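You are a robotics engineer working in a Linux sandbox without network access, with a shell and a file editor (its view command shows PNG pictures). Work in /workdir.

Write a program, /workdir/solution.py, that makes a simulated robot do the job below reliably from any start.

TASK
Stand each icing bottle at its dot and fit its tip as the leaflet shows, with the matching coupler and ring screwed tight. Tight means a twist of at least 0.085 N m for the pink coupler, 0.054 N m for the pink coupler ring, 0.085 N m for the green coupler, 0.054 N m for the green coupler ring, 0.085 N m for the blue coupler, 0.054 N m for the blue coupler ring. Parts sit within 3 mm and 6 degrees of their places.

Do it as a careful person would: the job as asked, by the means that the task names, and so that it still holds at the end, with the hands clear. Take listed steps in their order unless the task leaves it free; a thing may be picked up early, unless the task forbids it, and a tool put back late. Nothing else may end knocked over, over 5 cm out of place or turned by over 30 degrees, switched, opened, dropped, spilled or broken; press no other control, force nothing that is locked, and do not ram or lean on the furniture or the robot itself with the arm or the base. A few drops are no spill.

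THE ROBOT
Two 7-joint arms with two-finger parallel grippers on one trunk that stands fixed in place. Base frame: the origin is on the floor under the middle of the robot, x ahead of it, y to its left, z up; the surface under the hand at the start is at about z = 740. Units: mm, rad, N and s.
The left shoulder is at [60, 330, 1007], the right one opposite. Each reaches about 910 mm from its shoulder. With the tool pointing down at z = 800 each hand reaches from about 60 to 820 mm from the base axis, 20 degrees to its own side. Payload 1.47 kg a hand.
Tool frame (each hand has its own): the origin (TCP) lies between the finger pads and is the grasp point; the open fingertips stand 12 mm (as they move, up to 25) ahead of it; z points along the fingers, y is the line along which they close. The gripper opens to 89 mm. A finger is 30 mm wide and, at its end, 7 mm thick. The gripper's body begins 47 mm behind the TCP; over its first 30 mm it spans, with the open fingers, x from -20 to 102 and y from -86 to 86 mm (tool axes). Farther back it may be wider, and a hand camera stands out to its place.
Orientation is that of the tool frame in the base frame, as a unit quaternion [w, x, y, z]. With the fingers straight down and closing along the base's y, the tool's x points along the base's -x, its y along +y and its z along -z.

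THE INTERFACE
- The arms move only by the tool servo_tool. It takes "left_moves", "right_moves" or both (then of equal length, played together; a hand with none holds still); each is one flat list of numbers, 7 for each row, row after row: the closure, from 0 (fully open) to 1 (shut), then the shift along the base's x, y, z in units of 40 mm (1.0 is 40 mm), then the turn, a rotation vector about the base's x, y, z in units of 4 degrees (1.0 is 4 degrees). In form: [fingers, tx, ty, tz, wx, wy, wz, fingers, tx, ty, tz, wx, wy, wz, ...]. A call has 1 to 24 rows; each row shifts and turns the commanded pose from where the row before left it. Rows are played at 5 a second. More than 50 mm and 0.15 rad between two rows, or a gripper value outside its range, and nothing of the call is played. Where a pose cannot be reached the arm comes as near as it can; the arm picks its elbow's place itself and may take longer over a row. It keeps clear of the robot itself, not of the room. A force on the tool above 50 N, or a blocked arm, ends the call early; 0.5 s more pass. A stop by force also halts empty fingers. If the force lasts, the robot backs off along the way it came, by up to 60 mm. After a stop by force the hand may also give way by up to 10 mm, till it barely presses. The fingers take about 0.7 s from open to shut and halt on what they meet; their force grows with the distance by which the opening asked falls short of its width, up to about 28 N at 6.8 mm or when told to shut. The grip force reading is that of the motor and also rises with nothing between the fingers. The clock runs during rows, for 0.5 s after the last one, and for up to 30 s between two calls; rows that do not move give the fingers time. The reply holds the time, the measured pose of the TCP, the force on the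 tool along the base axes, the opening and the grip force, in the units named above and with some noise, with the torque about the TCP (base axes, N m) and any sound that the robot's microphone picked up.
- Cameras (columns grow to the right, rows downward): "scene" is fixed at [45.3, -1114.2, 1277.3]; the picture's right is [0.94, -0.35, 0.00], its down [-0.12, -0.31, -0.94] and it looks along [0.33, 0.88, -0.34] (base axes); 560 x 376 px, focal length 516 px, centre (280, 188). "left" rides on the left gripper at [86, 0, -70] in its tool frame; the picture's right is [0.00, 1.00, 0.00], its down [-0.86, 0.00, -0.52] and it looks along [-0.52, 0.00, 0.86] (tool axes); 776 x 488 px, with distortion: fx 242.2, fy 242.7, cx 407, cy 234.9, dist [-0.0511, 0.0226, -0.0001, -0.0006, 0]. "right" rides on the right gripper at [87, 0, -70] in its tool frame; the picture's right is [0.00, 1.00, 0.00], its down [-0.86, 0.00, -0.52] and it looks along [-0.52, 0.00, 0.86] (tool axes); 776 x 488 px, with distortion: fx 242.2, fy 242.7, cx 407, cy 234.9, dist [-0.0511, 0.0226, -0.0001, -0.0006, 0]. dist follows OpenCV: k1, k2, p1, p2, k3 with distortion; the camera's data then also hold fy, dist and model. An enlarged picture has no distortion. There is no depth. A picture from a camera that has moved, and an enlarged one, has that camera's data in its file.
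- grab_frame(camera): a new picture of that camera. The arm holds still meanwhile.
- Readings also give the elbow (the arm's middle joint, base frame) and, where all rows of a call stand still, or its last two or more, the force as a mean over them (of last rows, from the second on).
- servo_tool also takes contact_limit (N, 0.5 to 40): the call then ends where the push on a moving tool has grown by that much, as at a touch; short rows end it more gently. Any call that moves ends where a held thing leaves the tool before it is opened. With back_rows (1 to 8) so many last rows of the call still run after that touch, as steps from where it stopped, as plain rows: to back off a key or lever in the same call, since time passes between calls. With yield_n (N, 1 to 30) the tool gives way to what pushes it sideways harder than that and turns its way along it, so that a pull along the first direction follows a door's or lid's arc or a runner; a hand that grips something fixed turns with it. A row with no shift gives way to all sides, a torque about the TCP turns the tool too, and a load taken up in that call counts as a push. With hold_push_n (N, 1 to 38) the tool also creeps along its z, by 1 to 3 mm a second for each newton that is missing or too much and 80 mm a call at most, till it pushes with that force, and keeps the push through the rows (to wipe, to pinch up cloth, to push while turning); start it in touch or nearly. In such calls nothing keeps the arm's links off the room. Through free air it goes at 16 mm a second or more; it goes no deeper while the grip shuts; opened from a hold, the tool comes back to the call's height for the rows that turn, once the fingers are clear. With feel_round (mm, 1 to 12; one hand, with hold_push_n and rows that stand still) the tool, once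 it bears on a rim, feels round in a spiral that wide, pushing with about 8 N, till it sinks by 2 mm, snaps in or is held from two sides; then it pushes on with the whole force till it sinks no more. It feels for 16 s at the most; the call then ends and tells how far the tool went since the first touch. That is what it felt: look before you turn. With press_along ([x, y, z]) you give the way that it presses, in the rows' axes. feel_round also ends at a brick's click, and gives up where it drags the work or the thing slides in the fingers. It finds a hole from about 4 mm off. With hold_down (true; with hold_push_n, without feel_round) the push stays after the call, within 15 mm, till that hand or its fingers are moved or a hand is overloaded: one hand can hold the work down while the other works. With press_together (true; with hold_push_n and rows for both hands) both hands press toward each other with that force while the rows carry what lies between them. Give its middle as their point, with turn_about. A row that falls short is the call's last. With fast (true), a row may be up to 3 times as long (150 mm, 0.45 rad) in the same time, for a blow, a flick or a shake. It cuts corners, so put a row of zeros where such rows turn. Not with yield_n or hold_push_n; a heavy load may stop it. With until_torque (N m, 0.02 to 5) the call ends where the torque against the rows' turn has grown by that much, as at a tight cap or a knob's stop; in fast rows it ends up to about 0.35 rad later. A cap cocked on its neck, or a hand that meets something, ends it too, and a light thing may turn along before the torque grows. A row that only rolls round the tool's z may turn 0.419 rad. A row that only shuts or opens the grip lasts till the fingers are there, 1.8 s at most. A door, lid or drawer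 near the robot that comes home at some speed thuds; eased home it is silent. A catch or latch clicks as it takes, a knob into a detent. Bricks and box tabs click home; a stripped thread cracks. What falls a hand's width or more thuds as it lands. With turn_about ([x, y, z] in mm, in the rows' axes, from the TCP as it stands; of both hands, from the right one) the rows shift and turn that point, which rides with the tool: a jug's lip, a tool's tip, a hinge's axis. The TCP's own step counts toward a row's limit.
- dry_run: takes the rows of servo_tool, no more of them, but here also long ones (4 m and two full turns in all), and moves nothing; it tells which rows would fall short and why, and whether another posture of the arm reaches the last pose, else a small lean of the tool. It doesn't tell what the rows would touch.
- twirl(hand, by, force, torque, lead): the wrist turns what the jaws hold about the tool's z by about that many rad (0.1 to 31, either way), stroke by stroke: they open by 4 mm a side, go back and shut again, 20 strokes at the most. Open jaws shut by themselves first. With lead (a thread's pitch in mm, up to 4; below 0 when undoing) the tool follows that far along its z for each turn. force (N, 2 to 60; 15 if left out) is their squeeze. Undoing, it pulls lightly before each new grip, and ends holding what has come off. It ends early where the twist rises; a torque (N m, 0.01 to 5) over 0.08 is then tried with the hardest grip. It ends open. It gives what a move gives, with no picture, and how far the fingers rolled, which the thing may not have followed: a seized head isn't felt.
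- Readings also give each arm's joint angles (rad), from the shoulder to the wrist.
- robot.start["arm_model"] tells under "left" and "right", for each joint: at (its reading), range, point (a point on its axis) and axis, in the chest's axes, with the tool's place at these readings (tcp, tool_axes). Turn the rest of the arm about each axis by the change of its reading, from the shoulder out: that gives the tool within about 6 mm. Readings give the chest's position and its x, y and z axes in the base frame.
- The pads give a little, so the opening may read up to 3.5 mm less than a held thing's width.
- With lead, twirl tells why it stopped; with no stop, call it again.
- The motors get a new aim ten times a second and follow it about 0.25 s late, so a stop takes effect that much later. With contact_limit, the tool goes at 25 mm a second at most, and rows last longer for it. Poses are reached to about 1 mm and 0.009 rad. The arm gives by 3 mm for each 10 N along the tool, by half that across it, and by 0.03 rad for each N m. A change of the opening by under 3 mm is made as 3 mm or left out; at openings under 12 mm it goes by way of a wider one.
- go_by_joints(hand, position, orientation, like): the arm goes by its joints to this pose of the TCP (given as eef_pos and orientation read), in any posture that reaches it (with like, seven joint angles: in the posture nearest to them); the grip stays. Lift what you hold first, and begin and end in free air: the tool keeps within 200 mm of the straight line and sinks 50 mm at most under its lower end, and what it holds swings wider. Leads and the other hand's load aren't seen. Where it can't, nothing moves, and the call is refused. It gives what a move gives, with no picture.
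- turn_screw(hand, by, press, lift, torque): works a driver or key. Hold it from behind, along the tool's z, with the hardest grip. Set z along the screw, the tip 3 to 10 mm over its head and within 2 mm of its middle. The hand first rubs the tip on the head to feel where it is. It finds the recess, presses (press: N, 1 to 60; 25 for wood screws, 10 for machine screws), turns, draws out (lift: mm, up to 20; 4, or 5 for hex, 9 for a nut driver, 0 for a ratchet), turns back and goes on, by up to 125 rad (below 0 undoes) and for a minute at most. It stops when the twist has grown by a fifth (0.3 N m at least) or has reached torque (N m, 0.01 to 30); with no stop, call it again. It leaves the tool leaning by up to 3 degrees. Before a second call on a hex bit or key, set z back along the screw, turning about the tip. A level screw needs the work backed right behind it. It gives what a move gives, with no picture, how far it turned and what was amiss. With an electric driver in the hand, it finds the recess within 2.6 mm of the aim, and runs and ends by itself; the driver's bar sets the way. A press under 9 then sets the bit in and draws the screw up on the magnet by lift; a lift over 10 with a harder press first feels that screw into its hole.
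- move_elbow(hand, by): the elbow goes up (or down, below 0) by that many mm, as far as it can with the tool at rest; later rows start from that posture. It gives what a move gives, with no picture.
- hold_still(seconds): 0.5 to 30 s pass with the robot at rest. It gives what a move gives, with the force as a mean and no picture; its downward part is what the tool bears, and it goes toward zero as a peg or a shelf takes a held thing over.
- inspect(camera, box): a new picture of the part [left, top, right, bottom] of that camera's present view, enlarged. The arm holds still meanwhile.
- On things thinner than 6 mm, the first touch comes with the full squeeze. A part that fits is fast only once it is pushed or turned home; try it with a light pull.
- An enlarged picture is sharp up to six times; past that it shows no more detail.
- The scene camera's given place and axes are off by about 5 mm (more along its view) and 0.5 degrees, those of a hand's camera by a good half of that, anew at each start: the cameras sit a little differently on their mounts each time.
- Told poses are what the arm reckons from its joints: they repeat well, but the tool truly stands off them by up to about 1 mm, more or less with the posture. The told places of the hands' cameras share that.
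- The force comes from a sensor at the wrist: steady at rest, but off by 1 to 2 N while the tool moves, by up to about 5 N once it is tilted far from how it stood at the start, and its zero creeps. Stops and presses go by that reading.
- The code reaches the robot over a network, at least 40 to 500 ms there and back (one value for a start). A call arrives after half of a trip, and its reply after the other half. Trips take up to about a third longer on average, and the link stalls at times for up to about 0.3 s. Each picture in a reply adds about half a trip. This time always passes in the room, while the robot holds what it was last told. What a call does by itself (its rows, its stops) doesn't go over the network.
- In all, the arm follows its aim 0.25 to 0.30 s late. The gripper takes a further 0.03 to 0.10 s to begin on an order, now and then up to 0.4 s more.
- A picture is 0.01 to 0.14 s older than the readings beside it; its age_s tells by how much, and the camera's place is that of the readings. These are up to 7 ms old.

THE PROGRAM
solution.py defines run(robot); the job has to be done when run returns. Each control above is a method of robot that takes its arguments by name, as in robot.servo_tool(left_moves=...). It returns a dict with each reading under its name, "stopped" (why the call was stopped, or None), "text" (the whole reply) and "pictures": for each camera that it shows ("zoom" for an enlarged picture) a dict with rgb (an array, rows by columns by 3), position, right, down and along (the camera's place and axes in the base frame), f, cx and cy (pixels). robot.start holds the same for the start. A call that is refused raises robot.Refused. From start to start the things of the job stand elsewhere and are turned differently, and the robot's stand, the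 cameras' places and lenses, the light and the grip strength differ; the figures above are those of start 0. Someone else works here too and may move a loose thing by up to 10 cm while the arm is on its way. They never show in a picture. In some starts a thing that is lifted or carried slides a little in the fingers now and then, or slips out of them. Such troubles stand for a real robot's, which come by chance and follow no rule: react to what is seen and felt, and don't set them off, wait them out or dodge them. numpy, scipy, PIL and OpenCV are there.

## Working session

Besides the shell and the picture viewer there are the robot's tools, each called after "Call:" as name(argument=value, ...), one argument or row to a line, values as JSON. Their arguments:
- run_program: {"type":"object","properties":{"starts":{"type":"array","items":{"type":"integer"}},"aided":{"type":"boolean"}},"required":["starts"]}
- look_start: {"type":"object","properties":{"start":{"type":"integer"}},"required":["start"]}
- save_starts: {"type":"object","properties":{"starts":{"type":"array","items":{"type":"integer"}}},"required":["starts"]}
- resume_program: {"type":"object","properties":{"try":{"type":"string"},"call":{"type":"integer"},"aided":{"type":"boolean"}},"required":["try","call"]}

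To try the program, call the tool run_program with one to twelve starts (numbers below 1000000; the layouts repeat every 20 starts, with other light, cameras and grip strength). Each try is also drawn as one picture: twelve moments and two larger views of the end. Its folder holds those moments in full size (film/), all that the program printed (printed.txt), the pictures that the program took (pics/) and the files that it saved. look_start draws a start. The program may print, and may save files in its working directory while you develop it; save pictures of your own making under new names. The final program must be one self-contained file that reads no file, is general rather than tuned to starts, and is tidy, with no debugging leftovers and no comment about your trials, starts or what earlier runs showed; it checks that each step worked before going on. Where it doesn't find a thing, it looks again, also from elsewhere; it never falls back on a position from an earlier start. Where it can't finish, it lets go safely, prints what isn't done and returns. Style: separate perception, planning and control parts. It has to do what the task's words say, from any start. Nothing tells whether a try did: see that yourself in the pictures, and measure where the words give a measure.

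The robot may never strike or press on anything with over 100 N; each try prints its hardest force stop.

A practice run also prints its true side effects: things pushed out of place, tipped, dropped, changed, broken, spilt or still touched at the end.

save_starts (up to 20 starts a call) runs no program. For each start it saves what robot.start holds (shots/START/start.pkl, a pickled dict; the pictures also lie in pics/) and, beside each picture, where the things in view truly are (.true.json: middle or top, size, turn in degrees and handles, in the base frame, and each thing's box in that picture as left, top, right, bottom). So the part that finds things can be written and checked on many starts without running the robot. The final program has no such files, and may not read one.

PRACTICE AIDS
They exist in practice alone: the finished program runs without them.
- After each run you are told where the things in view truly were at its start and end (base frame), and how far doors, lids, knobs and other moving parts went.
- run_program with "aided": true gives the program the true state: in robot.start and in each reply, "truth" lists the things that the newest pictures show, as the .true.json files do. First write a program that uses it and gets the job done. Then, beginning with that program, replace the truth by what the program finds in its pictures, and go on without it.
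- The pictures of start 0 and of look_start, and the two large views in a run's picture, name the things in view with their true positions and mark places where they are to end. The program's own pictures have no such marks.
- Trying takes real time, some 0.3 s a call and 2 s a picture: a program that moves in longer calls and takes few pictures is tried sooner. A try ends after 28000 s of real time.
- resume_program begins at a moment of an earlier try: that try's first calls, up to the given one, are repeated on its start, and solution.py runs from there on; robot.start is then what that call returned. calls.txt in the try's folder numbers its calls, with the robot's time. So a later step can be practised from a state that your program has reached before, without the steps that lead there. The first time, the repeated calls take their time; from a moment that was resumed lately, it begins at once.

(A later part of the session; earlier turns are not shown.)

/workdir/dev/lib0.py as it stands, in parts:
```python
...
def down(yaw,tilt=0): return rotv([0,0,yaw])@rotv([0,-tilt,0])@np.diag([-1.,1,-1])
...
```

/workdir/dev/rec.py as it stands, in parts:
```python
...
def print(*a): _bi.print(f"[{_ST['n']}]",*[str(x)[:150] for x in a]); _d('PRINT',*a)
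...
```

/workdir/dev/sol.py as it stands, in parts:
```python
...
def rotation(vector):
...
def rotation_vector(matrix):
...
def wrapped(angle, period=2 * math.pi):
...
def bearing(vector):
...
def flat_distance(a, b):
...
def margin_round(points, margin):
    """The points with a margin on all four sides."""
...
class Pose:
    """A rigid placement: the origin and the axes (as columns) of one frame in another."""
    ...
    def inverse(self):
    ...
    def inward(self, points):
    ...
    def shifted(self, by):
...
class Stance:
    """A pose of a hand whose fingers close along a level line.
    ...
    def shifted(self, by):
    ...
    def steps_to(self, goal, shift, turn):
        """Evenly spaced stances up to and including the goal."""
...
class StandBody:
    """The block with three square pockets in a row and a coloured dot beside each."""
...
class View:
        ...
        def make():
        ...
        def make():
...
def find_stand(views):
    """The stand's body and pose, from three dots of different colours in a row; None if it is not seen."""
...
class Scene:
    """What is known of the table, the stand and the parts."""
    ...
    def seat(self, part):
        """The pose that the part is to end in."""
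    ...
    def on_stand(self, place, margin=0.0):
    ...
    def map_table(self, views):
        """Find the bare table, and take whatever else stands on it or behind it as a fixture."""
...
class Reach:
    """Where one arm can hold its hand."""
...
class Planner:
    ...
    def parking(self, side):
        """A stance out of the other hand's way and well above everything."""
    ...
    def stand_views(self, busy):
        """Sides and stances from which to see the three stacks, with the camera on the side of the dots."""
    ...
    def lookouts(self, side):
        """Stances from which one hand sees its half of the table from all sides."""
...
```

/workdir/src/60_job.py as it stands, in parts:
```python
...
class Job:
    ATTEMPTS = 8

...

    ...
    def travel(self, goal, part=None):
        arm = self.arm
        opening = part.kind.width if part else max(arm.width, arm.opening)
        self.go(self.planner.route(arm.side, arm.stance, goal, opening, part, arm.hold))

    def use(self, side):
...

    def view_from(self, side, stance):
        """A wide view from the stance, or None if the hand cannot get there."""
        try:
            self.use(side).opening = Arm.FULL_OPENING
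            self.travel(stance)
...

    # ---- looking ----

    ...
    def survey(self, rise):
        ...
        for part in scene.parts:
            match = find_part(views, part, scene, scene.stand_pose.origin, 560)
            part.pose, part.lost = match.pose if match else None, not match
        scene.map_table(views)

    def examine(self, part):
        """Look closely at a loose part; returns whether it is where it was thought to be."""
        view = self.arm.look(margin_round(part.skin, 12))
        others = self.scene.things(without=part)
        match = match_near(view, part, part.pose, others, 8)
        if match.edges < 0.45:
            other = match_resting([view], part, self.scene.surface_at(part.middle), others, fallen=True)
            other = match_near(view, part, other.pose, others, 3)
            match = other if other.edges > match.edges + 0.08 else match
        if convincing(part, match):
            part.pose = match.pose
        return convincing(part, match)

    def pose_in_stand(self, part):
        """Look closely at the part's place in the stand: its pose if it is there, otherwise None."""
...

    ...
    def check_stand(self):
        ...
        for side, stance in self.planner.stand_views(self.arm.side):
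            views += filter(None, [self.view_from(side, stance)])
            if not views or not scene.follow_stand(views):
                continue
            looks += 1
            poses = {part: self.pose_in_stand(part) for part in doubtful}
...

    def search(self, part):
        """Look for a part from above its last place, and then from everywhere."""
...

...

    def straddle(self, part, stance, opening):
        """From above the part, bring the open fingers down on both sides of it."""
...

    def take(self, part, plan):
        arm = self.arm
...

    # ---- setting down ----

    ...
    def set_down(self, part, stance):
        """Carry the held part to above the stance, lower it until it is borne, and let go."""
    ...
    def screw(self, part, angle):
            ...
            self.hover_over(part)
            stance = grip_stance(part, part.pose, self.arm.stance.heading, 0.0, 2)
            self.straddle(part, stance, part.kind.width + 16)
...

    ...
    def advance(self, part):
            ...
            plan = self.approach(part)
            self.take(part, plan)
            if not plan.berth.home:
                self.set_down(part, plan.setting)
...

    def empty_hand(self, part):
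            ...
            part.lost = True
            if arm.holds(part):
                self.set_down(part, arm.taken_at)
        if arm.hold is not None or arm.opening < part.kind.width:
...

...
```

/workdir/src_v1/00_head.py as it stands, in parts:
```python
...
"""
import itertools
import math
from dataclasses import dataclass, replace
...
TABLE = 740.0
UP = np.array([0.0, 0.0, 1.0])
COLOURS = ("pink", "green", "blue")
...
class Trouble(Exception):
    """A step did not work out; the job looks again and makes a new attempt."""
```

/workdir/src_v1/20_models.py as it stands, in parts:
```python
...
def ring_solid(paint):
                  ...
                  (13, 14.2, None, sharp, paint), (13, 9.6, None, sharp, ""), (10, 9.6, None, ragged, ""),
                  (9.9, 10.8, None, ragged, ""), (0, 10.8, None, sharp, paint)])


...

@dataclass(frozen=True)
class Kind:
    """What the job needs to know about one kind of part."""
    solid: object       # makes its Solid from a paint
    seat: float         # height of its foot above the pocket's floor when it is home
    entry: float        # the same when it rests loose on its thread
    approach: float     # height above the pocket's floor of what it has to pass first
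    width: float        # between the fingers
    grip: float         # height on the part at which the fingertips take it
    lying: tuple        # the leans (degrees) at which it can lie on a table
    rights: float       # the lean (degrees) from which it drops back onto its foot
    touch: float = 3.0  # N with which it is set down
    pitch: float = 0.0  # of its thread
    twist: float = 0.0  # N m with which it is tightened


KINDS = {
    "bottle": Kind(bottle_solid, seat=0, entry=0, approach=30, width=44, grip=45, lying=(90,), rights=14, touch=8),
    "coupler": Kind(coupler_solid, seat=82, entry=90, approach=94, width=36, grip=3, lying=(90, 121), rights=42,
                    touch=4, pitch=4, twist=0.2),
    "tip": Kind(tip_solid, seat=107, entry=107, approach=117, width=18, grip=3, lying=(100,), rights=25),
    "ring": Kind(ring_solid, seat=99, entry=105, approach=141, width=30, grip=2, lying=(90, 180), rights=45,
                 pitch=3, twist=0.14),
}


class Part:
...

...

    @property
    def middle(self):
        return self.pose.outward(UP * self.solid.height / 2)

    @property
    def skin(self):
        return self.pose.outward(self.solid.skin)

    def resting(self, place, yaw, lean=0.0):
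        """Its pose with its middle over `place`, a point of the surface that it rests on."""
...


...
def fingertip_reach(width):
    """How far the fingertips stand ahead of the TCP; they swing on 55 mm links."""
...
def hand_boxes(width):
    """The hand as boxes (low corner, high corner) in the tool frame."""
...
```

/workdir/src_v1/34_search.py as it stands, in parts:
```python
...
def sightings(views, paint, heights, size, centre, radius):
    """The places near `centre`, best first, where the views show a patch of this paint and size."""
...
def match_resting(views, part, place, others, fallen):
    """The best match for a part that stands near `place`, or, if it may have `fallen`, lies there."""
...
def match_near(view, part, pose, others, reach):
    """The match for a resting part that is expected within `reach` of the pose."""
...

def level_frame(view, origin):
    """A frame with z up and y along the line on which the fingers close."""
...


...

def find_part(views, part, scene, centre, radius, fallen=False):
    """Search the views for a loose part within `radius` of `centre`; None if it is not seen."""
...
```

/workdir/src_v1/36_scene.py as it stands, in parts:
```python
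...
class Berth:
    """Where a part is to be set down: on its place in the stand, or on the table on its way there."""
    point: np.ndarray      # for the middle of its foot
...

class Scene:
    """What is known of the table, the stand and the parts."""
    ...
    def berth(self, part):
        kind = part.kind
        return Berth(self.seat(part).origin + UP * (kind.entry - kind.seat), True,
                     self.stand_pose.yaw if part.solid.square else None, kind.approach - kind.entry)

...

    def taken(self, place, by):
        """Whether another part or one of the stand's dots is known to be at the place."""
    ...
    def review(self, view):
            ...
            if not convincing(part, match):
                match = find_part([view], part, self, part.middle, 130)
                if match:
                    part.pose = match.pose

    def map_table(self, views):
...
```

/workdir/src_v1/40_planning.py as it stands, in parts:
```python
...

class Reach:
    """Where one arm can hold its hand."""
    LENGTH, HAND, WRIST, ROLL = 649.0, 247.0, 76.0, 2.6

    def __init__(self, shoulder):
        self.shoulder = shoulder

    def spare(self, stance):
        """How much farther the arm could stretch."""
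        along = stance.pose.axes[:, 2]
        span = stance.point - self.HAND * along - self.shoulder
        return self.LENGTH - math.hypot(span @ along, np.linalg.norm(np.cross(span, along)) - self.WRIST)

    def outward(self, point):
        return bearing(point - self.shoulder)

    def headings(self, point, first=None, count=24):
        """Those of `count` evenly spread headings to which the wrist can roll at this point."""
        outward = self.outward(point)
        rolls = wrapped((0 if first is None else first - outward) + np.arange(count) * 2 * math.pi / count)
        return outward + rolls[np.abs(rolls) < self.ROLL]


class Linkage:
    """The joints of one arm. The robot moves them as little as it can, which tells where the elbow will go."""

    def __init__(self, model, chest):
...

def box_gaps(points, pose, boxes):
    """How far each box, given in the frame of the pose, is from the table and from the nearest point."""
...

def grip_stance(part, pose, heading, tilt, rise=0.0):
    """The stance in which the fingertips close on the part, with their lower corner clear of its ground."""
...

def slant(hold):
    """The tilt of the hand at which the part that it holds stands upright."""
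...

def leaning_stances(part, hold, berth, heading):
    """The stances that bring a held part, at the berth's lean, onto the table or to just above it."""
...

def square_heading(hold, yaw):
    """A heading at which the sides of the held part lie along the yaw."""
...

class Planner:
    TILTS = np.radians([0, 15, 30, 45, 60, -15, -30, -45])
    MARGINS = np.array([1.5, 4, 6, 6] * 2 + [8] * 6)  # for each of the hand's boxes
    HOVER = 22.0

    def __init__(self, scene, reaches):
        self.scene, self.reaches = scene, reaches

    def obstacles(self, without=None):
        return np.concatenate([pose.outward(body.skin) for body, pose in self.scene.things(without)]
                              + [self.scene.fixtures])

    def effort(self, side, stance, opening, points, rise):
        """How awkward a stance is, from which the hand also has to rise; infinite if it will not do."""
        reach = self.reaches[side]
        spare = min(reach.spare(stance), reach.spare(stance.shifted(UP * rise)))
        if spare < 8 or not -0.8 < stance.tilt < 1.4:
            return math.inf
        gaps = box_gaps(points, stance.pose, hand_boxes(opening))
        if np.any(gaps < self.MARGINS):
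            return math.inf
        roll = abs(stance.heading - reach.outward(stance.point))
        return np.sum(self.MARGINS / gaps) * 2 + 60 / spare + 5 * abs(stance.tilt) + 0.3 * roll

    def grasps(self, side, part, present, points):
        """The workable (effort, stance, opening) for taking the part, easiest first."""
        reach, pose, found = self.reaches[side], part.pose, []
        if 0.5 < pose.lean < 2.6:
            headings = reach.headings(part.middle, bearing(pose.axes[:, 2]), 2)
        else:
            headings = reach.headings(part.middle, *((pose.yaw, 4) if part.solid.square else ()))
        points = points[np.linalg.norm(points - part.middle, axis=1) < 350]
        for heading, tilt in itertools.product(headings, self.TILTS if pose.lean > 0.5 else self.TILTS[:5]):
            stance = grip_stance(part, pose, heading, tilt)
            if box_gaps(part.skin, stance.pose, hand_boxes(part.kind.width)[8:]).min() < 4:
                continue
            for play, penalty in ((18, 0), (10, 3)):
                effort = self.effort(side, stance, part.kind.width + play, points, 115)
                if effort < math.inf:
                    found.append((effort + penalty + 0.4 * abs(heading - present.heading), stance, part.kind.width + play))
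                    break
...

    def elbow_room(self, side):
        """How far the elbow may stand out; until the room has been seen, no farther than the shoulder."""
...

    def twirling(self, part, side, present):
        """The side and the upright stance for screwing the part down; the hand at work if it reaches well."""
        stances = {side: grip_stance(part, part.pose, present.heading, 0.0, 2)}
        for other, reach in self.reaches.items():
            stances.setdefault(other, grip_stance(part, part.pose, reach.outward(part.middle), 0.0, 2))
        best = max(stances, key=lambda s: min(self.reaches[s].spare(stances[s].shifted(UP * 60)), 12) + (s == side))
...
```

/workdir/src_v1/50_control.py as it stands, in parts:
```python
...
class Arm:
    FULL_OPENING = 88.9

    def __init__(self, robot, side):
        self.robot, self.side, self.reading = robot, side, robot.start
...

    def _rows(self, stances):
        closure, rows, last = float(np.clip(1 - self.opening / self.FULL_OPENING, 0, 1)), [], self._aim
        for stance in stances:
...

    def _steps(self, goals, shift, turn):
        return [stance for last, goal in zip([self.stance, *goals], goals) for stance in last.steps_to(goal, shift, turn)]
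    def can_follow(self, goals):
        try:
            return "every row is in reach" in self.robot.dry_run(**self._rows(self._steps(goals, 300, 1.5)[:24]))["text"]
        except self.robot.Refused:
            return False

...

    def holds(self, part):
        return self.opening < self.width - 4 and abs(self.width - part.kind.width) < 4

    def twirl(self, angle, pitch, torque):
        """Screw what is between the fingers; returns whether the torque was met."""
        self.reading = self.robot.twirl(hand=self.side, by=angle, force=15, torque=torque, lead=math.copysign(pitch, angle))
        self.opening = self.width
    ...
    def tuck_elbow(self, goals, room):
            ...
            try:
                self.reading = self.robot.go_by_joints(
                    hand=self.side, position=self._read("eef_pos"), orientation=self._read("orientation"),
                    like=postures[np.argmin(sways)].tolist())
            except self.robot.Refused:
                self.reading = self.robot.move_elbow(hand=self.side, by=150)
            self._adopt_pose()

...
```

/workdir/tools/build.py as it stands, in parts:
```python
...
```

```bash
cd /workdir && python - <<'E'
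p='src/40_planning.py'; s=open(p).read()
a=s.index('class Reach:'); b=s.index('    def outward(self, point):')
s=s[:a]+'''class Reach:
    """Where one arm can hold its hand."""
    UPPER, FORE, HAND, WRIST = 299.0, 354.0, 247.0, 76.0
    LENGTH, ROLL = 649.0, 2.6

    def __init__(self, shoulder):
        self.shoulder = shoulder

    def wrist(self, stance):
        along = stance.pose.axes[:, 2]
        behind = stance.point - self.HAND * along
        aside = np.cross(along, np.cross(behind - self.shoulder, along))
        return behind - self.WRIST * aside / np.linalg.norm(aside)

    def spare(self, stance):
        """How much farther the arm could stretch; nothing where it is cramped or its wrist would flip over."""
        span = self.wrist(stance) - self.shoulder
        length = np.linalg.norm(span)
        if span[0] < 70 or not 140 < length < self.LENGTH:
            return 0.0
        dip = math.acos((length ** 2 + self.FORE ** 2 - self.UPPER ** 2) / (2 * length * self.FORE))
        forearm = rotation([0, 0, bearing(span)]) @ rotation([0, dip - math.asin(span[2] / length), 0])
        ahead, aside, up = stance.pose.axes[:, 2] @ forearm
        return self.LENGTH - length if ahead < math.cos(0.4) and abs(math.atan2(aside, -up)) < 1.4 else 0.0

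'''+s[b:]

a=s.index('@dataclass\nclass Transfer:'); b=s.index('def box_gaps(')
s=s[:a]+'''@dataclass(frozen=True)
class Grasp:
    """One way for one hand to take a part."""
    side: str
    stance: Stance
    opening: float
    cost: float
    true: bool   # across the part's middle and square to its axis


@dataclass(frozen=True)
class Transfer:
    """A grasp, and the stance in which the part is let go: on its berth or, without one, on the table."""
    grasp: Grasp
    setting: Stance
    cost: float
    berth: Berth = None


def cheapest(options, count=None):
    """The workable ones among the grasps or transfers, best first."""
    return sorted((option for option in options if option.cost < math.inf), key=lambda option: option.cost)[:count]


'''+s[b:]

a=s.index('def grip_stance('); b=s.index('def slant(')
s=s[:a]+'''def fingertip_stance(spot, heading, tilt, width, ground):
    """The stance in which the fingertips close on the spot, with their lower corner clear of the ground."""
    pinch = [-np.clip(12 * tilt, -9, 9), 0, fingertip_reach(width) - 6]
    stance = Stance(spot - Stance(np.zeros(3), heading, tilt).pose.outward(pinch), heading, tilt)
    return stance.shifted(UP * max(0, ground + 2 - bottoms(stance.pose, hand_boxes(width)[:8]).min()))


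def grip_stance(part, heading, tilt, rise=0.0):
    spot = part.pose.outward(UP * (part.kind.grip + rise + (6 if part.stands else 4)))
    return fingertip_stance(spot, heading, tilt, part.kind.width, part.skin[:, 2].min())


'''+s[b:]

a=s.index('def leaning_stances('); b=s.index('def square_heading(')
s=s[:a]+'''def leaning_stances(part, grasp, lean):
    """The stances that put a part back at this lean, on the table or just above it, after a swing of the hand."""
    hold = grasp.pose.inverse() @ part.pose
    for tilt in {wrapped(slant(hold) + lean), wrapped(slant(hold) - lean)}:
        hand = Stance(np.zeros(3), grasp.heading, tilt).pose
        skin = (hand @ hold).outward(part.solid.skin)
        drop = max(0, skin[:, 2].min() + 2 - bottoms(hand, hand_boxes(part.kind.width + 12)[:8]).min())
        if drop < 9:
            offset = [*skin.mean(0)[:2], skin[:, 2].min() - drop]
            yield Stance(np.array([*part.middle[:2], TABLE]) - offset, grasp.heading, tilt)


'''+s[b:]

a=s.index('class Planner:'); b=s.index('    def elbow_room(')
s=s[:a]+'''class Planner:
    TILTS = np.radians([0, 15, 30, 45, 60, -15, -30, -45])
    MARGINS = np.array([1.5, 4, 6, 6] * 2 + [8] * 6)  # for each of the hand's boxes
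    HOVER = 22.0

    def __init__(self, scene, reaches):
        self.scene, self.reaches = scene, reaches

    def obstacles(self, without=None):
        return np.concatenate([pose.outward(body.skin) for body, pose in self.scene.things(without)]
                              + [self.scene.fixtures])

    def effort(self, side, stance, opening, points, rise=115):
        """How awkward a stance is, from which the hand also has to rise; infinite if it will not do."""
        if not -0.8 < stance.tilt < 1.4:
            return math.inf
        reach = self.reaches[side]
        spare = min(reach.spare(stance), reach.spare(stance.shifted(UP * rise)))
        if spare < 8 or (stance.tilt and reach.wrist(stance)[1] > max(self.scene.wall - 150, stance.point[1])):
            return math.inf
        gaps = box_gaps(points, stance.pose, hand_boxes(opening))
        if np.any(gaps < self.MARGINS):
            return math.inf
        roll = abs(stance.heading - reach.outward(stance.point))
        return np.sum(self.MARGINS / gaps) * 2 + 60 / spare + 5 * abs(stance.tilt) + 0.3 * roll

    # ---- taking ----

    def grasp(self, side, stance, width, points, true):
        """The grasp in this stance, with as much play between the fingers as there is room for."""
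        for play, penalty in ((18, 0), (10, 3)):
            effort = self.effort(side, stance, width + play, points)
            if effort < math.inf:
                break
        return Grasp(side, stance, width + play, effort + penalty, true)

    def true_grasps(self, part, points):
        for side, reach in self.reaches.items():
            if part.lies:
                headings = reach.headings(part.middle, bearing(part.pose.axes[:, 2]), 2)
            else:
                headings = reach.headings(part.middle, *((part.pose.yaw, 4) if part.solid.square else ()))
            for heading, tilt in itertools.product(headings, self.TILTS[:5] if part.stands else self.TILTS):
                stance = grip_stance(part, heading, tilt)
                if box_gaps(part.skin, stance.pose, hand_boxes(part.kind.width)[8:]).min() > 4:
                    yield self.grasp(side, stance, part.kind.width, points, True)

    def rough_grasps(self, part, points):
        """Grasps for a part in a tight spot: any way round, and with the fingers perhaps off its middle."""
        skin = part.skin
        for side, reach in self.reaches.items():
            for heading in reach.headings(part.middle):
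                frame = Pose.upright(part.middle, heading)
                across = frame.inward(skin)[:, 1]
                if np.ptp(across) > 70:
                    continue
                for offset, tilt in itertools.product((0, -8, 8), (0, -0.35, 0.35)):
                    spot = frame.outward([offset, (across.min() + across.max()) / 2, -4])
                    stance = fingertip_stance(spot, heading, tilt, np.ptp(across), skin[:, 2].min())
                    grasp = self.grasp(side, stance, np.ptp(across), points, False)
                    yield replace(grasp, cost=grasp.cost + abs(offset) / 4 + np.ptp(across) / 10)

    # ---- moving on ----

    def homings(self, part, grasps, points):
        """The transfers that take a standing part to its berth."""
        berth, tried = self.scene.berth(part), set()
        for grasp in grasps:
            if (grasp.side, grasp.stance.tilt) in tried:
                continue
            tried.add((grasp.side, grasp.stance.tilt))
            hold = grasp.stance.pose.inverse() @ part.pose
            square = () if berth.yaw is None else (square_heading(hold, berth.yaw), 4)
            rise, options = max(berth.lead_in + self.HOVER, TABLE + 125 - berth.point[2]), []
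            for heading in self.reaches[grasp.side].headings(berth.point, *square):
                setting = setting_stance(hold, berth.point, heading)
                effort = self.effort(grasp.side, setting, part.kind.width + 12, points, rise)
                turn = 0.4 * abs(heading - grasp.stance.heading)
                options.append(Transfer(grasp, setting, grasp.cost + effort + turn, berth))
            yield from cheapest(options, 1)

    def rightings(self, part, grasps, points):
        """The transfers that stand a fallen part up where it lies; one that is upside down goes onto its side."""
        if self.scene.room_at(part.middle[None], points)[0] < part.solid.radius + 15:
            return
        leans = np.radians([0, part.kind.rights / 2, part.kind.rights] if part.lies else [90, 100, 110])
        for grasp, (penalty, lean) in itertools.product(grasps, enumerate(leans)):
            for setting in leaning_stances(part, grasp.stance, lean):
                effort = self.effort(grasp.side, setting, part.kind.width + 12, points)
                yield Transfer(grasp, setting, grasp.cost + effort + 3 * penalty)

    def advances(self, part, grasps, points):
        return cheapest((self.homings if part.stands else self.rightings)(part, grasps, points), 8)

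    def open_spots(self, place, points):
        """Roomy spots, spread over the table and away from the place; those that both hands reach come first."""
        spots = self.scene.bare[::3]
        distances = [np.linalg.norm((spots - reach.shoulder)[:, :2], axis=1) for reach in self.reaches.values()]
        room, chosen = self.scene.room_at(spots, points), [place]
        costs = np.abs(np.min(distances, axis=0) - 470) + np.max(distances, axis=0) / 4 + 4 * np.maximum(90 - room, 0)
        for _ in range(10):
            costs = costs + 1e4 * (np.linalg.norm((spots - chosen[-1])[:, :2], axis=1) < 80)
            chosen.append(spots[np.argmin(costs)])
        return chosen[1:]

    def shifts(self, part, grasps, points):
        """The transfers that move a part, as it stands or lies, to an open spot."""
        foot = np.array([*part.middle[:2], part.skin[:, 2].min()])
        spots = self.open_spots(foot, points)
        for side, reach in self.reaches.items():
            for grasp in cheapest((grasp for grasp in grasps if grasp.side == side), 2):
                for penalty, spot in enumerate(spots):
                    for heading in reach.headings(spot, count=12):
                        turn = heading - grasp.stance.heading
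                        point = spot + rotation([0, 0, turn]) @ (grasp.stance.point - foot)
                        setting = Stance(point, heading, grasp.stance.tilt)
                        effort = self.effort(side, setting, grasp.opening, points)
                        yield Transfer(grasp, setting, grasp.cost + effort + 0.4 * abs(turn) + 0.3 * penalty)

    def helps(self, part, shift, points):
        """Whether the part can be advanced from where the shift leaves it."""
        moved = copy.copy(part)
        moved.pose = shift.setting.pose @ shift.grasp.stance.pose.inverse() @ part.pose
        return bool(self.advances(moved, cheapest(self.true_grasps(moved, points), 40), points))

    def transfers(self, part, stances, busy):
        """The ways to move the part on, best first.

        A part that stands goes home, and one that has fallen is righted. Where neither can be
        done, it is first shifted to a better spot.
        """
        def ranked(grasps):
            return cheapest(replace(grasp, cost=grasp.cost + (grasp.side != busy)
                                    + 0.4 * abs(grasp.stance.heading - stances[grasp.side].heading)) for grasp in grasps)

        points = self.obstacles(without=part)
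        grasps = ranked(self.true_grasps(part, points))
        yield from self.advances(part, grasps, points)
        shifts = cheapest(self.shifts(part, grasps, points), 150)
        yield from itertools.islice((shift for shift in shifts if self.helps(part, shift, points)), 8)
        yield from cheapest(self.shifts(part, grasps or ranked(self.rough_grasps(part, points)), points), 8)

    # ---- getting about ----

    def route(self, side, start, goal, opening, part=None, hold=None):
        """Stances that take the hand, and what it holds, up, across and down to the goal."""
        reach, points, boxes = self.reaches[side], self.obstacles(without=part), hand_boxes(opening)
        if part:
            skin = hold.outward(part.solid.skin)
            boxes = np.concatenate([boxes, [[skin.min(0), skin.max(0)]]])
        loose = [other.skin[:, 2].max() for other in self.scene.placed(without=part) if not other.mounted]
        floor = max(loose + [TABLE + 35]) + 20
        for rise, pull in sorted(itertools.product(range(0, 260, 20), (0, 30, 80, 160)), key=sum):
            first, last = (end.shifted(UP * max(0, floor + rise - bottoms(end.pose, boxes).min()))
                           for end in (start, goal))
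            middle = Stance((first.point + last.point) / 2 - [pull, 0, 0], (first.heading + last.heading) / 2,
                            0.0 if pull else (first.tilt + last.tilt) / 2)
            way = first.steps_to(middle, 20, 0.15) + middle.steps_to(last, 20, 0.15)
            if all(reach.spare(stance) > 0 and box_gaps(points, stance.pose, boxes).min() > 15 for stance in way):
                return [first, middle, last, goal] if pull else [first, last, goal]
        raise Trouble("there is no clear way for the hand")

'''+s[b:]

s=s.replace('''    def twirling(self, part, side, present):''','''    def overlook(self, part, busy):
        """The side and the upright stance for a close look at a loose part, along its axis if it lies."""
        points, options = self.obstacles(), []
        for (side, reach), height in itertools.product(self.reaches.items(), (100, 140, 190, 240)):
            point = self.above(side, part.middle, height)
            for heading in reach.headings(point, *((bearing(part.pose.axes[:, 2]), 2) if part.lies else (None, 4))):
                cost = self.effort(side, Stance(point, heading), Arm.FULL_OPENING, points, 0) + 3 * (side != busy)
                options.append((cost + (height + flat_distance(point, part.middle)) / 10, side, Stance(point, heading)))
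        return min(options, key=lambda option: option[0])[1:]

    def twirling(self, part, side, present):''')
s=s.replace("grip_stance(part, part.pose, present.heading, 0.0, 2)","grip_stance(part, present.heading, 0.0, 2)").replace("grip_stance(part, part.pose, reach.outward(part.middle), 0.0, 2)","grip_stance(part, reach.outward(part.middle), 0.0, 2)")
s=s.replace("Arm.FULL_OPENING","FULL_OPENING")
open(p,'w').write(s)

p='src/00_head.py'; s=open(p).read()
s=s.replace("import itertools\n","import copy\nimport itertools\n").replace('UP = np.array','FULL_OPENING = 88.9\nUP = np.array')
open(p,'w').write(s)

p='src/20_models.py'; s=open(p).read()
s=s.replace("(9.9, 10.8, None, ragged, \"\"), (0, 10.8, None, sharp, paint)])","(9.9, 12.2, None, ragged, \"\"), (0, 12.2, None, sharp, paint)])")
s=s.replace('''    def resting(self, place''','''    @property
    def stands(self):
        return self.pose.lean < 0.5

    @property
    def lies(self):
        return 0.5 < self.pose.lean < 2.6

    def resting(self, place''')
open(p,'w').write(s)

p='src/36_scene.py'; s=open(p).read()
a=s.index('    """Where a part is to be set down'); b=s.index('class Scene:')
s=s[:a]+'''    """The place in the stand on which a part is set down."""
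    point: np.ndarray   # for the middle of its foot
    yaw: float          # of a square opening, otherwise None
    lead_in: float      # how far above the point its foot first has to fit round or into something


'''+s[b:]
s=s.replace("UP * (kind.entry - kind.seat), True,\n","UP * (kind.entry - kind.seat),\n")
s=s.replace('''    def taken(self, place, by):''','''    def room_at(self, places, obstacles):
        """How far each place is from the nearest obstacle; nothing off the bare table."""
        room, astray = (cKDTree(points[:, :2]).query(places[:, :2])[0] for points in (obstacles, self.bare))
        return room * (astray < self.CELL)

    def taken(self, place, by):''')
open(p,'w').write(s)

p='src/50_control.py'; s=open(p).read()
s=s.replace("    FULL_OPENING = 88.9\n\n","").replace("self.FULL_OPENING","FULL_OPENING")
a=s.index('    def _rows('); b=s.index('    def _steps(')
s=s[:a]+'''    def _rows(self, stances, turn_limit):
        """The rows that lead through the stances, and the pose in which they end."""
        closure, rows, aim = float(np.clip(1 - self.opening / FULL_OPENING, 0, 1)), [], self._aim
        for stance in stances:
            turn = rotation_vector(stance.pose.axes @ aim.axes.T)
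            turn *= turn_limit / max(np.linalg.norm(turn), turn_limit)
            rows += [closure, *map(float, (stance.point - aim.origin) / 40), *map(float, np.degrees(turn) / 4)]
            aim = Pose(stance.point, rotation(turn) @ aim.axes)
        return {f"{self.side}_moves": rows}, aim

    def _command(self, control, **arguments):
        try:
            self.reading = getattr(self.robot, control)(**arguments)
        except self.robot.Refused as refusal:
            raise Trouble(f"{control} was refused: {refusal}") from refusal

    def _play(self, stances, **options):
        """Play one row for each stance; returns why the robot stopped early, or None."""
        for first in range(0, len(stances), 24):
            batch = stances[first:first + 24]
            rows, aim = self._rows(batch, 0.145)
            self._command("servo_tool", **rows, **options)
            self.stance, self._aim = batch[-1], aim
            if self.reading["stopped"] or np.linalg.norm(self.pose.origin - self.stance.point) > 8:
                self._adopt_pose()
                return self.reading["stopped"] or "the arm fell short"
        return None

'''+s[b:]
s=s.replace('''        try:
            return "every row is in reach" in self.robot.dry_run(**self._rows(self._steps(goals, 300, 1.5)[:24]))["text"]
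''','''        rows, _ = self._rows(self._steps(goals, 300, 1.5)[:24], math.pi)
        try:
            return "every row is in reach" in self.robot.dry_run(**rows)["text"]
''')
s=s.replace('''        self.reading = self.robot.twirl(hand=self.side, by=angle, force=15, torque=torque, lead=math.copysign(pitch, angle))''','''        self._command("twirl", hand=self.side, by=angle, force=15, torque=torque, lead=math.copysign(pitch, angle))''')
s=s.replace('''                self.reading = self.robot.go_by_joints(
                    hand=self.side, position=self._read("eef_pos"), orientation=self._read("orientation"),
                    like=postures[np.argmin(sways)].tolist())
            except self.robot.Refused:
                self.reading = self.robot.move_elbow(hand=self.side, by=150)
''','''                self._command("go_by_joints", hand=self.side, position=self._read("eef_pos"),
                              orientation=self._read("orientation"), like=postures[np.argmin(sways)].tolist())
            except Trouble:
                self._command("move_elbow", hand=self.side, by=150)
''')
s=s.replace('''    def holds(self, part):
        return self.opening < self.width - 4 and abs(self.width - part.kind.width) < 4
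''','''    def holds(self, part):
        """Whether the fingers are closed across the part's middle."""
        return self.loaded and abs(self.width - part.kind.width) < 4
''').replace('''    @property
    def upright(self):''','''    @property
    def loaded(self):
        return self.opening == 0 and self.width > 6

    @property
    def upright(self):''')
open(p,'w').write(s)

p='src/34_search.py'; s=open(p).read()
s=s.replace('''def level_frame(''','''def match_any_way_up(view, part, place, others):
    """The match, in a close view, for a part that may have fallen. A ring's ends differ only in their bore."""
    pose = match_resting([view], part, place, others, fallen=True).pose
    over = pose @ Pose(UP * part.solid.height, rotation([math.pi, 0, 0]))
    return max((match_near(view, part, pose, others, 3) for pose in ((pose, over) if part.step == "ring" else (pose,))),
               key=lambda match: match.edges)


def level_frame(''')
a=s.index('def find_part(')
s=s[:a]+'''def find_part(views, part, scene, centre, radius, fallen=False, ruled_out=()):
    """What looks like the loose part within `radius` of `centre`, as matches with the best first."""
    others = scene.things(without=part)
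    heights = {"bottle": (15, 40), "coupler": (8, 20), "ring": (8,), "tip": (5, 15)}[part.step]
    places = sightings(views, part.paint, (1,) if part.paint == "steel" else heights, part.solid.radius, centre, radius)
    places = [place for place in places
              if not scene.taken(place, part) and all(flat_distance(place, other) > 25 for other in ruled_out)]
    matches = [match_resting(views, part, scene.surface_at(place), others, fallen)
               for place in places[:6 if part.paint == "steel" else 3]]
    return sorted((match for match in matches if convincing(part, match)), key=lambda match: -match.score)
'''
open(p,'w').write(s)

p='src/36_scene.py'; s=open(p).read()
s=s.replace('''                match = find_part([view], part, self, part.middle, 130)
                if match:
                    part.pose = match.pose
''','''                matches = find_part([view], part, self, part.middle, 130)
                part.pose = matches[0].pose if matches else part.pose
''')
open(p,'w').write(s)

p='src/60_job.py'; s=open(p).read()
s=s.replace("Arm.FULL_OPENING","FULL_OPENING").replace("ATTEMPTS = 8","ATTEMPTS = 12")
s=s.replace('''            match = find_part(views, part, scene, scene.stand_pose.origin, 560)
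            part.pose, part.lost = match.pose if match else None, not match
''','''            matches = find_part(views, part, scene, scene.stand_pose.origin, 560)
            part.pose, part.lost = matches[0].pose if matches else None, not matches
''')
a=s.index('    def examine('); b=s.index('    def pose_in_stand(')
s=s[:a]+'''    def examine(self, part):
        """Look closely at a loose part; returns whether it is where it was thought to be."""
        view = self.arm.look(margin_round(part.skin, 20 if part.lost else 12))
        others = self.scene.things(without=part)
        match = match_near(view, part, part.pose, others, 8)
        if part.lost or match.edges < 0.45:
            other = match_any_way_up(view, part, self.scene.surface_at(part.middle), others)
            match = other if other.edges > match.edges + (0 if part.lost else 0.08) else match
        if convincing(part, match):
            part.pose = match.pose
        return convincing(part, match)

'''+s[b:]
a=s.index('    def search('); b=s.index('    def straddle(')
s=s[:a]+'''    def identify(self, part):
        """Look from close above at what may be the lost part, until it is clear how it stands or lies."""
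        for _ in range(3):
            before = part.pose
            side, stance = self.planner.overlook(part, self.arm.side)
            self.move_to_look(side, stance)
            if not self.examine(part):
                return False
            if abs(before.axes[:, 2] @ part.pose.axes[:, 2]) > 0.85:
                break
        return True

    def search(self, part):
        """Look for a part from above its last place, and then from everywhere."""
        scene, ruled_out = self.scene, []
        last = scene.stand_pose.origin if part.pose is None else part.middle
        for side, stance, radius in self.planner.search_stances(last, self.arm.side):
            if not self.move_to_look(side, stance):
                continue
            view = self.arm.look()
            scene.review(view)
            for match in find_part([view], part, scene, last, radius, True, ruled_out)[:2]:
                part.pose = match.pose
                if self.identify(part):
                    part.lost = False
                    return
                ruled_out.append(part.middle)
        raise Trouble("it is not to be seen")

    # ---- taking ----

    def choose(self, part):
        """The best transfer that the arm confirms it can make."""
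        stances = {side: arm.stance for side, arm in self.arms.items()}
        for plan in self.planner.transfers(part, stances, self.arm.side):
            grasp, lifted = plan.grasp.stance, plan.grasp.stance.shifted(UP * 100)
            over = plan.setting.shifted(UP * (plan.berth.lead_in + Planner.HOVER if plan.berth else 100))
            if self.use(plan.grasp.side).can_follow([lifted, grasp, lifted, over, plan.setting]):
                return plan
        raise Trouble("neither hand can take it")

    def approach(self, part):
        """Hover over the part until a close look bears out the plan for taking it."""
        plan = self.choose(part)
        for _ in range(4):
            self.arm.opening = plan.grasp.opening
            self.travel(plan.grasp.stance.shifted(UP * (part.solid.height - part.kind.grip + 35)))
            self.scene.review(self.arm.look())
            if not self.examine(part):
                part.lost = True
                raise Trouble("it is not where it was")
            former, plan = plan, self.choose(part)
            if plan.grasp.resembles(former.grasp):
                return plan
        raise Trouble("it does not keep its place")

'''+s[b:]
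a=s.index('    def view_from('); b=s.index('    # ---- looking ----')
s=s[:a]+'''    def move_to_look(self, side, stance):
        """Bring a wide open hand to the stance; returns whether it got there."""
        try:
            self.use(side).opening = FULL_OPENING
            self.travel(stance)
        except Trouble:
            return False
        return True

'''+s[b:]
s=s.replace('''            views += filter(None, [self.view_from(side, stance)])
            if not views or not scene.follow_stand(views):
                continue
''','''            if not self.move_to_look(side, stance):
                continue
            views.append(self.arm.look())
            if not scene.follow_stand(views):
                continue
''')
a=s.index('    def take('); b=s.index('    # ---- setting down ----')
s=s[:a]+'''    def take(self, part, grasp):
        arm = self.arm
        self.straddle(part, grasp.stance, grasp.opening)
        arm.set_opening(0)
        if not (arm.holds(part) if grasp.true else arm.loaded):
            raise Trouble("the fingers did not close on it")
        hold = arm.pose.inverse() @ part.pose
        if grasp.true:
            view = arm.look(margin_round(part.skin, 8))
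            match = match_gripped(view, part, part.pose, self.scene.things(without=part))
            if not convincing(part, match):
                raise Trouble("it does not look right between the fingers")
            hold, planned = view.hand.inverse() @ match.pose, hold
            if abs(hold.origin[0] - planned.origin[0]) > 6:
                raise Trouble("the grip is off its middle")
            part.pose = match.pose
        arm.hold, arm.taken_at = hold, arm.stance

'''+s[b:]
s=s.replace("grip_stance(part, part.pose, self.arm.stance.heading, 0.0, 2)","grip_stance(part, self.arm.stance.heading, 0.0, 2)")
s=s.replace('''            self.take(part, plan)
            if not plan.berth.home:''','''            self.take(part, plan.grasp)
            if not plan.berth:''')
s=s.replace('''            if arm.holds(part):
                self.set_down(part, arm.taken_at)''','''            if arm.loaded:
                self.set_down(part, arm.taken_at)''')
s=s.replace("opening = part.kind.width if part else max(arm.width, arm.opening)","opening = max(arm.width, arm.opening)")
open(p,'w').write(s)

p='src/40_planning.py'; s=open(p).read()
s=s.replace('''    true: bool   # across the part's middle and square to its axis
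''','''    true: bool   # across the part's middle and square to its axis

    def resembles(self, other):
        mine, theirs = self.stance, other.stance
        return (self.side == other.side and np.linalg.norm(mine.point - theirs.point) < 15
                and abs(mine.heading - theirs.heading) < 0.6 and abs(mine.tilt - theirs.tilt) < 0.4)
''')
open(p,'w').write(s)
E
cat dev/t9.py; python tools/build.py && python -c "import solution"
```

```text
import sys; sys.path.insert(0,'/workdir/tools')
from dv import *
def st(s): return f'h{math.degrees(s.heading):.0f}t{math.degrees(s.tilt):.0f}'
for f in survey_logs()[int(sys.argv[1])::2]:
    S,cams,V,T=load_survey(f); out=[]; A=V['left']+V['right']; t0=time.time()
    sc=Scene(); sc.stand,sc.stand_pose=find_stand(A)
    for p in sc.parts:
        m=find_part(A,p,sc,sc.stand_pose.origin,560); tp=tpose(T[tname(p.step,p.colour)])
        if m is None: out.append(p.name+' MISSING'); p.pose=tp; continue
        d=flat_distance(m.pose.origin,tp.origin); p.pose=m.pose if d<3 else tp
        if d>3 or m.paint<.6: out.append(f"{p.name} {d:.0f}:{m.edges*100:.0f},{m.paint*100:.0f}")
    sc.map_table(A); t1=time.time()
    R={s:Reach(np.array(S['chest position'])+S['arm_model'][s]['point'][0]) for s in cams}
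    P=Planner(sc,R); stances={s:P.parking(s) for s in R}; busy='left'
    for p in sc.parts:
        plan=next(P.transfers(p,stances,busy),None)
        if not plan: out.append(p.name+' NOPLAN'); continue
        busy=plan.side; hold=plan.grasp.pose.inverse()@p.pose
        try:
            r0=P.route(busy,stances[busy],plan.grasp.shifted(UP*70),plan.opening)
            r=P.route(busy,plan.grasp,plan.setting.shifted(UP*(plan.berth.lead_in+22)),p.kind.width,p,hold)
        except Trouble as e: out.append('NOROUTE'); 
        stances[busy]=plan.setting.shifted(UP*50)
        p.pose=sc.seat(p); p.mounted=True
        tw=P.twirling(p,busy,plan.setting)[0] if p.kind.pitch else busy
        out.append(f"{busy[0]}{math.degrees(plan.grasp.tilt):.0f}{'' if plan.berth.home else 'RELAY'}{'' if tw==busy else '>'}{'^' if len(r)>3 else ''}{'n' if plan.opening-p.kind.width<15 else ''}:{plan.cost:.0f}")
    print(f[-11:-8],' '.join(out),round(t1-t0,1),round(time.time()-t1,1),flush=True)
```

```bash
cd /workdir && cat > dev/scenes.py <<'E'
import sys; sys.path.insert(0,'/workdir/tools')
from dv import *
import os
def scenes():
    if not os.path.exists('/workdir/dev/scenes.pkl'):
        out=[]
        for f in survey_logs():
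            S,cams,V,T=load_survey(f); A=V['left']+V['right']
            sc=Scene(); sc.stand,sc.stand_pose=find_stand(A)
            for p in sc.parts: p.pose=tpose(T[tname(p.step,p.colour)])
            sc.map_table(A)
            out.append((list(sc.stand.places),(sc.stand_pose.origin,sc.stand_pose.axes),[(p.pose.origin,p.pose.axes) for p in sc.parts],sc.fixtures,sc.bare,sc.wall,{s:np.array(S['chest position'])+S['arm_model'][s]['point'][0] for s in cams}))
        pickle.dump(out,open('/workdir/dev/scenes.pkl','wb'))
    return pickle.load(open('/workdir/dev/scenes.pkl','rb'))
def make(d):
    sc=Scene(); sc.stand=StandBody(d[0]); sc.stand_pose=Pose(*d[1])
    for p,q in zip(sc.parts,d[2]): p.pose=Pose(*q)
    sc.fixtures,sc.bare,sc.wall=d[3:6]
    return sc,Planner(sc,{s:Reach(v) for s,v in d[6].items()})
def st(s): return f'h{math.degrees(s.heading):.0f}t{math.degrees(s.tilt):.0f}'
E
cat > dev/t24.py <<'E'
from scenes import *
for i,d in enumerate(scenes()):
    sc,P=make(d); stances={s:P.parking(s) for s in P.reaches}; busy='left'; out=[]; t1=time.time()
    for p in sc.parts:
        plan=next(P.transfers(p,stances,busy),None)
        if not plan or not plan.berth: out.append(p.name+' NOPLAN'); continue
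        g=plan.grasp; n=''
        try:
            if g.side!=busy: P.route(busy,stances[busy],P.parking(busy),89); stances[busy]=P.parking(busy)
            busy=g.side; hold=g.stance.pose.inverse()@p.pose
            r0=P.route(busy,stances[busy],g.stance.shifted(UP*70),g.opening)
            r=P.route(busy,g.stance,plan.setting.shifted(UP*(plan.berth.lead_in+22)),p.kind.width,p,hold); n='^'*(len(r)>3)+'`'*(len(r0)>3)
        except Trouble as e: n='NOROUTE'
        stances[busy]=plan.setting.shifted(UP*50)
        p.pose=sc.seat(p); p.mounted=True
        tw=P.twirling(p,busy,plan.setting)[0] if p.kind.pitch else busy
        out.append(f"{busy[0]}{math.degrees(g.stance.tilt):.0f}{'' if tw==busy else '>'}{n}{'n' if g.opening-p.kind.width<15 else ''}")
    bad=[s for s,x in list(P.stand_views('left'))+list(P.stand_views('right'))+[(s,x) for s in P.reaches for x in [P.parking(s),*P.lookouts(s)]] if P.reaches[s].spare(x)<=0]
    print(i,' '.join(out),bad,round(time.time()-t1,1),flush=True)
E
cd dev && python t24.py
```

```text
0 l0 l0 l0 l0 l0 l0 r0 r0 r0 r0 r0` r0` [] 3.4
1 l0 l0 r0 r0 r0 r0 r0 r0 r0 r0 r0 r0 [] 3.0
2 l30 l30 l15 r0 r0 r15` r0` r0 r0 r0` r0^ r0 [] 2.7
3 l0 l0 r0 r0 r0^ l15> r0 r0^ r0 r0^ r0^ r30 [] 3.0
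4 l0 l0 l0 l0 l0 l0 r0 r0 r0 r0` r0^ r0^` [] 3.2
5 l0 l15 l0 l0 l0^ l0^ r0 r0 r0 r0` r0 r0 [] 2.6
6 l0 l0 r0 r0 r0 l0 r0 r0 r0` r0 r0` r0 [] 3.0
7 l0 l0 l0 l0 l0 l0^ r0 r0 r0 r0 r0 r0 [] 3.1
8 l0 l0 r0 r0 r0^ r0` r0 r0 r0 r0^ r0 r0` [] 3.4
9 l0 l0 r0 r0 r0 r0 r0 r0 r0 r0` r0 r0 [] 3.1
10 l0 l0 l0 l0 l0^` l0` r0 r0^ r0 r0^ r0^ r0 [] 3.6
11 l0 l0 l0 l0 l0 l0 r0 r0 r0 r0 r0 r0 [] 3.1
12 l15 l0 l0 l0 l0 l0 r0 r0 r0 r0 r0 r0` [] 2.6
13 l0 l0 l0 l0 l0 l0 r0 r0 r0 r0 r0 l0 [] 3.2
14 l0 l0 r0 r0 r0` r0 r0 r0 r0 r0 r0 r0 [] 2.7
15 l0 l0 l0 l0 l0` l0` r0 r0^ r30 l0 r0^ r0 [] 3.5
16 l0 l0 l0 l0 l0 l0 r0 r0 r0 r0` r0 r15` [] 2.8
17 l0 l0 r0 r0 r0^ r0^` r0 r0^` r0 r0 r0^ r0^` [] 3.1
18 l0 l0 l0 l0 r0 l0 r0 r0 r0 r0 r0^ r15 [] 3.6
19 l0 l0 l0 l0 l0 l0 r0 r0 r15 r0` r0 l0 [] 2.9
```

```bash
cd /workdir && python - <<'E'
p='src/40_planning.py'; s=open(p).read()
s=s.replace("""        for rise, pull in sorted(itertools.product(range(0, 260, 20), (0, 30, 80, 160)), key=sum):
""","""        detours = itertools.product(range(0, 260, 20), (0, 80, 160, -80))
        for rise, pull in sorted(detours, key=lambda detour: detour[0] + abs(detour[1])):
""")
open(p,'w').write(s)
E
cat > dev/t25.py <<'E'
from scenes import *
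import collections
rng=np.random.default_rng(int(sys.argv[1])); D=scenes(); tally=collections.Counter(); N=int(sys.argv[2])
def case():
    i=rng.integers(20); sc,P=make(D[i]); k=rng.integers(12)
    for p in sc.parts[:k]: p.pose=sc.seat(p); p.mounted=True
    p=sc.parts[k]; pts=P.obstacles(without=p); lean=math.radians(rng.choice([*p.kind.lying,*p.kind.lying,0]))
    a,b=p.middle,sc.seat(p).origin; mode=rng.integers(2)
    while True:
        place=a+(b-a)*rng.uniform()+rng.normal(0,50,3); place[2]=TABLE; yaw=rng.uniform(0,6.28)
        if sc.on_stand(place,3): continue
        p.pose=p.resting(place,yaw,lean); gap=cKDTree(pts).query(p.skin)[0].min()
        if any(sc.on_stand(x,0) for x in p.skin[::5]) or gap<3 or any(flat_distance(place,o.middle)<o.solid.radius+p.solid.radius for o in sc.placed(without=p)): continue
        if mode==0 or gap<7: return i,sc,P,p,gap
        if rng.uniform()<.003: mode=0
for n in range(N):
    i,sc,P,p,gap=case(); stances={s:P.parking(s) for s in P.reaches}; busy='left' if p.middle[1]>0 else 'right'; t0=time.time()
    head=f'L{i} {p.name} {p.middle[:2].round()} lean{math.degrees(p.pose.lean):.0f} gap{gap:.0f}'; out=[]; ok=False; worst=0
    for step in range(8):
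        t1=time.time(); plan=next(P.transfers(p,stances,busy),None); worst=max(worst,time.time()-t1)
        if not plan: out.append('NOPLAN'); break
        g=plan.grasp; hold=g.stance.pose.inverse()@p.pose
        try:
            s,o=P.overlook(p,busy); tag='O'; P.route(s,stances[s],o,89); stances[s]=o
            stances['left' if g.side=='right' else 'right']=P.parking('left' if g.side=='right' else 'right'); busy=g.side
            tag='A'; P.route(busy,stances[busy],g.stance.shifted(UP*(p.solid.height-p.kind.grip+35)),g.opening)
            tag='C'; P.route(busy,g.stance,plan.setting.shifted(UP*((plan.berth.lead_in if plan.berth else 0)+22)),p.kind.width,p,hold)
        except Trouble: out.append('NOROUTE'+tag+' '+st(g.stance)+'>'+st(plan.setting)); break
        stances[busy]=plan.setting.shifted(UP*50)
        if plan.berth: ok=True; break
        q=plan.setting.pose@hold; mid=q.outward(UP*p.solid.height/2); before=p.pose.lean
        lean=0 if q.lean<math.radians(p.kind.rights+1) else min(np.radians(p.kind.lying),key=lambda l:abs(l-q.lean))
        p.pose=p.resting(np.array([*mid[:2],TABLE]),bearing(q.axes[:,2])+(0 if g.true else rng.uniform(-.7,.7)),lean)
        out.append(('P' if not g.true else 'S' if abs(before-lean)<.1 else 'R')+busy[0]+(f'{math.degrees(g.stance.tilt):.0f}>{math.degrees(plan.setting.tilt):.0f}/{math.degrees(q.lean):.0f}' if abs(before-lean)>.1 else ''))
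    tally[''.join(o[0] for o in out)+('' if ok else ' FAIL')]+=1
    if not ok or worst>8 or len(out)>3 or len(sys.argv)>3: print(head,out,ok,round(worst,1),flush=True)
print(tally)
E
cd dev && (python t25.py 1 25 v > /tmp/a.txt & sleep 2; python t25.py 2 25 > /tmp/b.txt; wait; cat /tmp/a.txt /tmp/b.txt)
```

```text
L9 gold tip [ 513. -149.] lean0 gap4 ['NOPLAN'] False 1.8
L4 copper tip [482.   0.] lean100 gap4 ['Sr', 'Rr45>-30/25'] True 0.4
L8 blue bottle [551. -82.] lean90 gap19 ['Sr', 'Rl45>-38/7'] True 0.3
L1 copper tip [ 477. -256.] lean100 gap25 ['Sr', 'Rr45>-30/25'] True 0.4
L19 pink coupler [673.   4.] lean90 gap6 ['Sl', 'Rr45>-3/42'] True 0.3
L11 green coupler [ 441. -140.] lean121 gap5 ['Pr', 'Sr', 'Rl60>-19/42'] True 1.2
L7 pink coupler [505. 111.] lean121 gap7 ['Pr', 'Rl-30>49/42'] True 0.7
L19 green coupler [518. -51.] lean121 gap18 ['Pr', 'Rr-30>49/42'] True 1.0
L10 blue bottle [557. 175.] lean90 gap69 ['Rl45>-45/0'] True 0.0
L6 pink ring [ 467. -367.] lean90 gap123 ['Rr45>0/45'] True 0.3
L17 blue ring [ 349. -340.] lean90 gap116 ['Rr30>-15/45'] True 0.3
L18 blue ring [ 430. -102.] lean180 gap4 ['Sl', 'Rl-30>60/90', 'Rl-30>15/45'] True 1.7
L17 pink ring [ 429. -117.] lean0 gap4 [] True 0.6
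L8 gold tip [ 322. -384.] lean0 gap20 [] True 0.3
L8 pink bottle [ 529. -173.] lean90 gap18 ['Sr', 'Rr60>-30/0'] True 0.3
L1 blue bottle [ 656. -108.] lean90 gap3 ['NOPLAN'] False 0.2
L7 steel tip [ 508. -167.] lean100 gap30 ['Sr', 'Rl45>-30/25'] True 0.3
L16 green bottle [740. 342.] lean0 gap93 [] True 0.0
L10 pink coupler [307.  92.] lean90 gap63 ['Rl-30>18/42'] True 0.3
L19 green bottle [596. 411.] lean90 gap44 ['Rl45>-38/7'] True 0.0
L3 copper tip [ 518. -247.] lean0 gap5 ['NOPLAN'] False 0.9
L11 green coupler [459.  22.] lean90 gap3 ['Pr', 'Rr-30>18/42'] True 1.2
L18 green bottle [566. 128.] lean90 gap26 ['Sl', 'Rl-15>75/0'] True 0.2
L1 pink coupler [236. -12.] lean0 gap104 [] True 0.3
L19 blue ring [527.  44.] lean90 gap5 ['Pl', 'Rr0>45/45'] True 2.3
Counter({'SR': 7, 'R': 5, 'PR': 4, '': 4, 'N FAIL': 3, 'PSR': 1, 'SRR': 1})
L10 pink bottle [525. 248.] lean90 gap6 ['NOPLAN'] False 0.2
L11 steel tip [ 510. -107.] lean100 gap4 ['NOPLAN'] False 1.2
L1 green bottle [505.  55.] lean90 gap7 ['NOPLAN'] False 0.2
Counter({'SR': 9, 'R': 7, '': 3, 'N FAIL': 3, 'PR': 1, 'SRR': 1, 'P': 1})
```

```bash
cd /workdir && python - <<'E'
p='src/40_planning.py'; s=open(p).read()
a=s.index('        skin = part.skin\n        for side, reach'); b=s.index('    # ---- moving on ----')
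s=s[:a]+'''        skin = part.skin
        for side, reach in self.reaches.items():
            for heading in reach.headings(part.middle, bearing(part.pose.axes[:, 2]), 36):
                frame = Pose.upright(part.middle, heading)
                along, across, _ = frame.inward(skin).T
                width, leeway = np.ptp(across), max(np.ptp(along) / 2 - 15, 11)
                for share, tilt in itertools.product((0, -0.6, 0.6, -1, 1), (0, -0.35, 0.35)) if width < 66 else ():
                    spot = frame.outward([share * leeway, across.min() + width / 2, -4])
                    stance = fingertip_stance(spot, heading, tilt, width, skin[:, 2].min())
                    grasp = self.grasp(side, stance, width, points, False)
                    yield replace(grasp, cost=grasp.cost + 4 * abs(share) + width / 10)

'''+s[b:]
s=s.replace("grasp.cost + effort + 3 * penalty)","grasp.cost + effort + 5 * penalty)")
open(p,'w').write(s)
E
cd dev && (python t25.py 1 60  > /tmp/a.txt & sleep 2; python t25.py 2 60 > /tmp/b.txt; wait; cat /tmp/a.txt /tmp/b.txt)
```

```text
L4 pink ring [ 520. -106.] lean180 gap7 ['Sr', 'Rr60>-30/90', 'Rr45>-22/23'] True 8.5
L1 blue bottle [ 656. -108.] lean90 gap3 ['NOPLAN'] False 0.3
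L14 blue coupler [651. -46.] lean90 gap4 ['NOPLAN'] False 1.4
L1 blue bottle [707.  65.] lean90 gap4 ['NOPLAN'] False 0.3
L14 steel tip [ 665. -211.] lean100 gap5 ['NOPLAN'] False 0.9
Counter({'': 19, 'PR': 11, 'R': 11, 'SR': 8, 'SRR': 4, 'N FAIL': 4, 'P': 2, 'PSR': 1})
L10 pink bottle [525. 248.] lean90 gap6 ['NOPLAN'] False 0.4
L11 pink ring [ 287. -157.] lean180 gap3 ['Sr', 'Rr60>-30/90', 'Rr60>-8/22'] True 14.6
L8 steel tip [ 642. -262.] lean100 gap4 ['NOPLAN'] False 0.8
Counter({'SR': 16, 'R': 13, 'PR': 12, '': 7, 'SRR': 3, 'PSR': 3, 'P': 2, 'N FAIL': 2, 'RR': 2})
```

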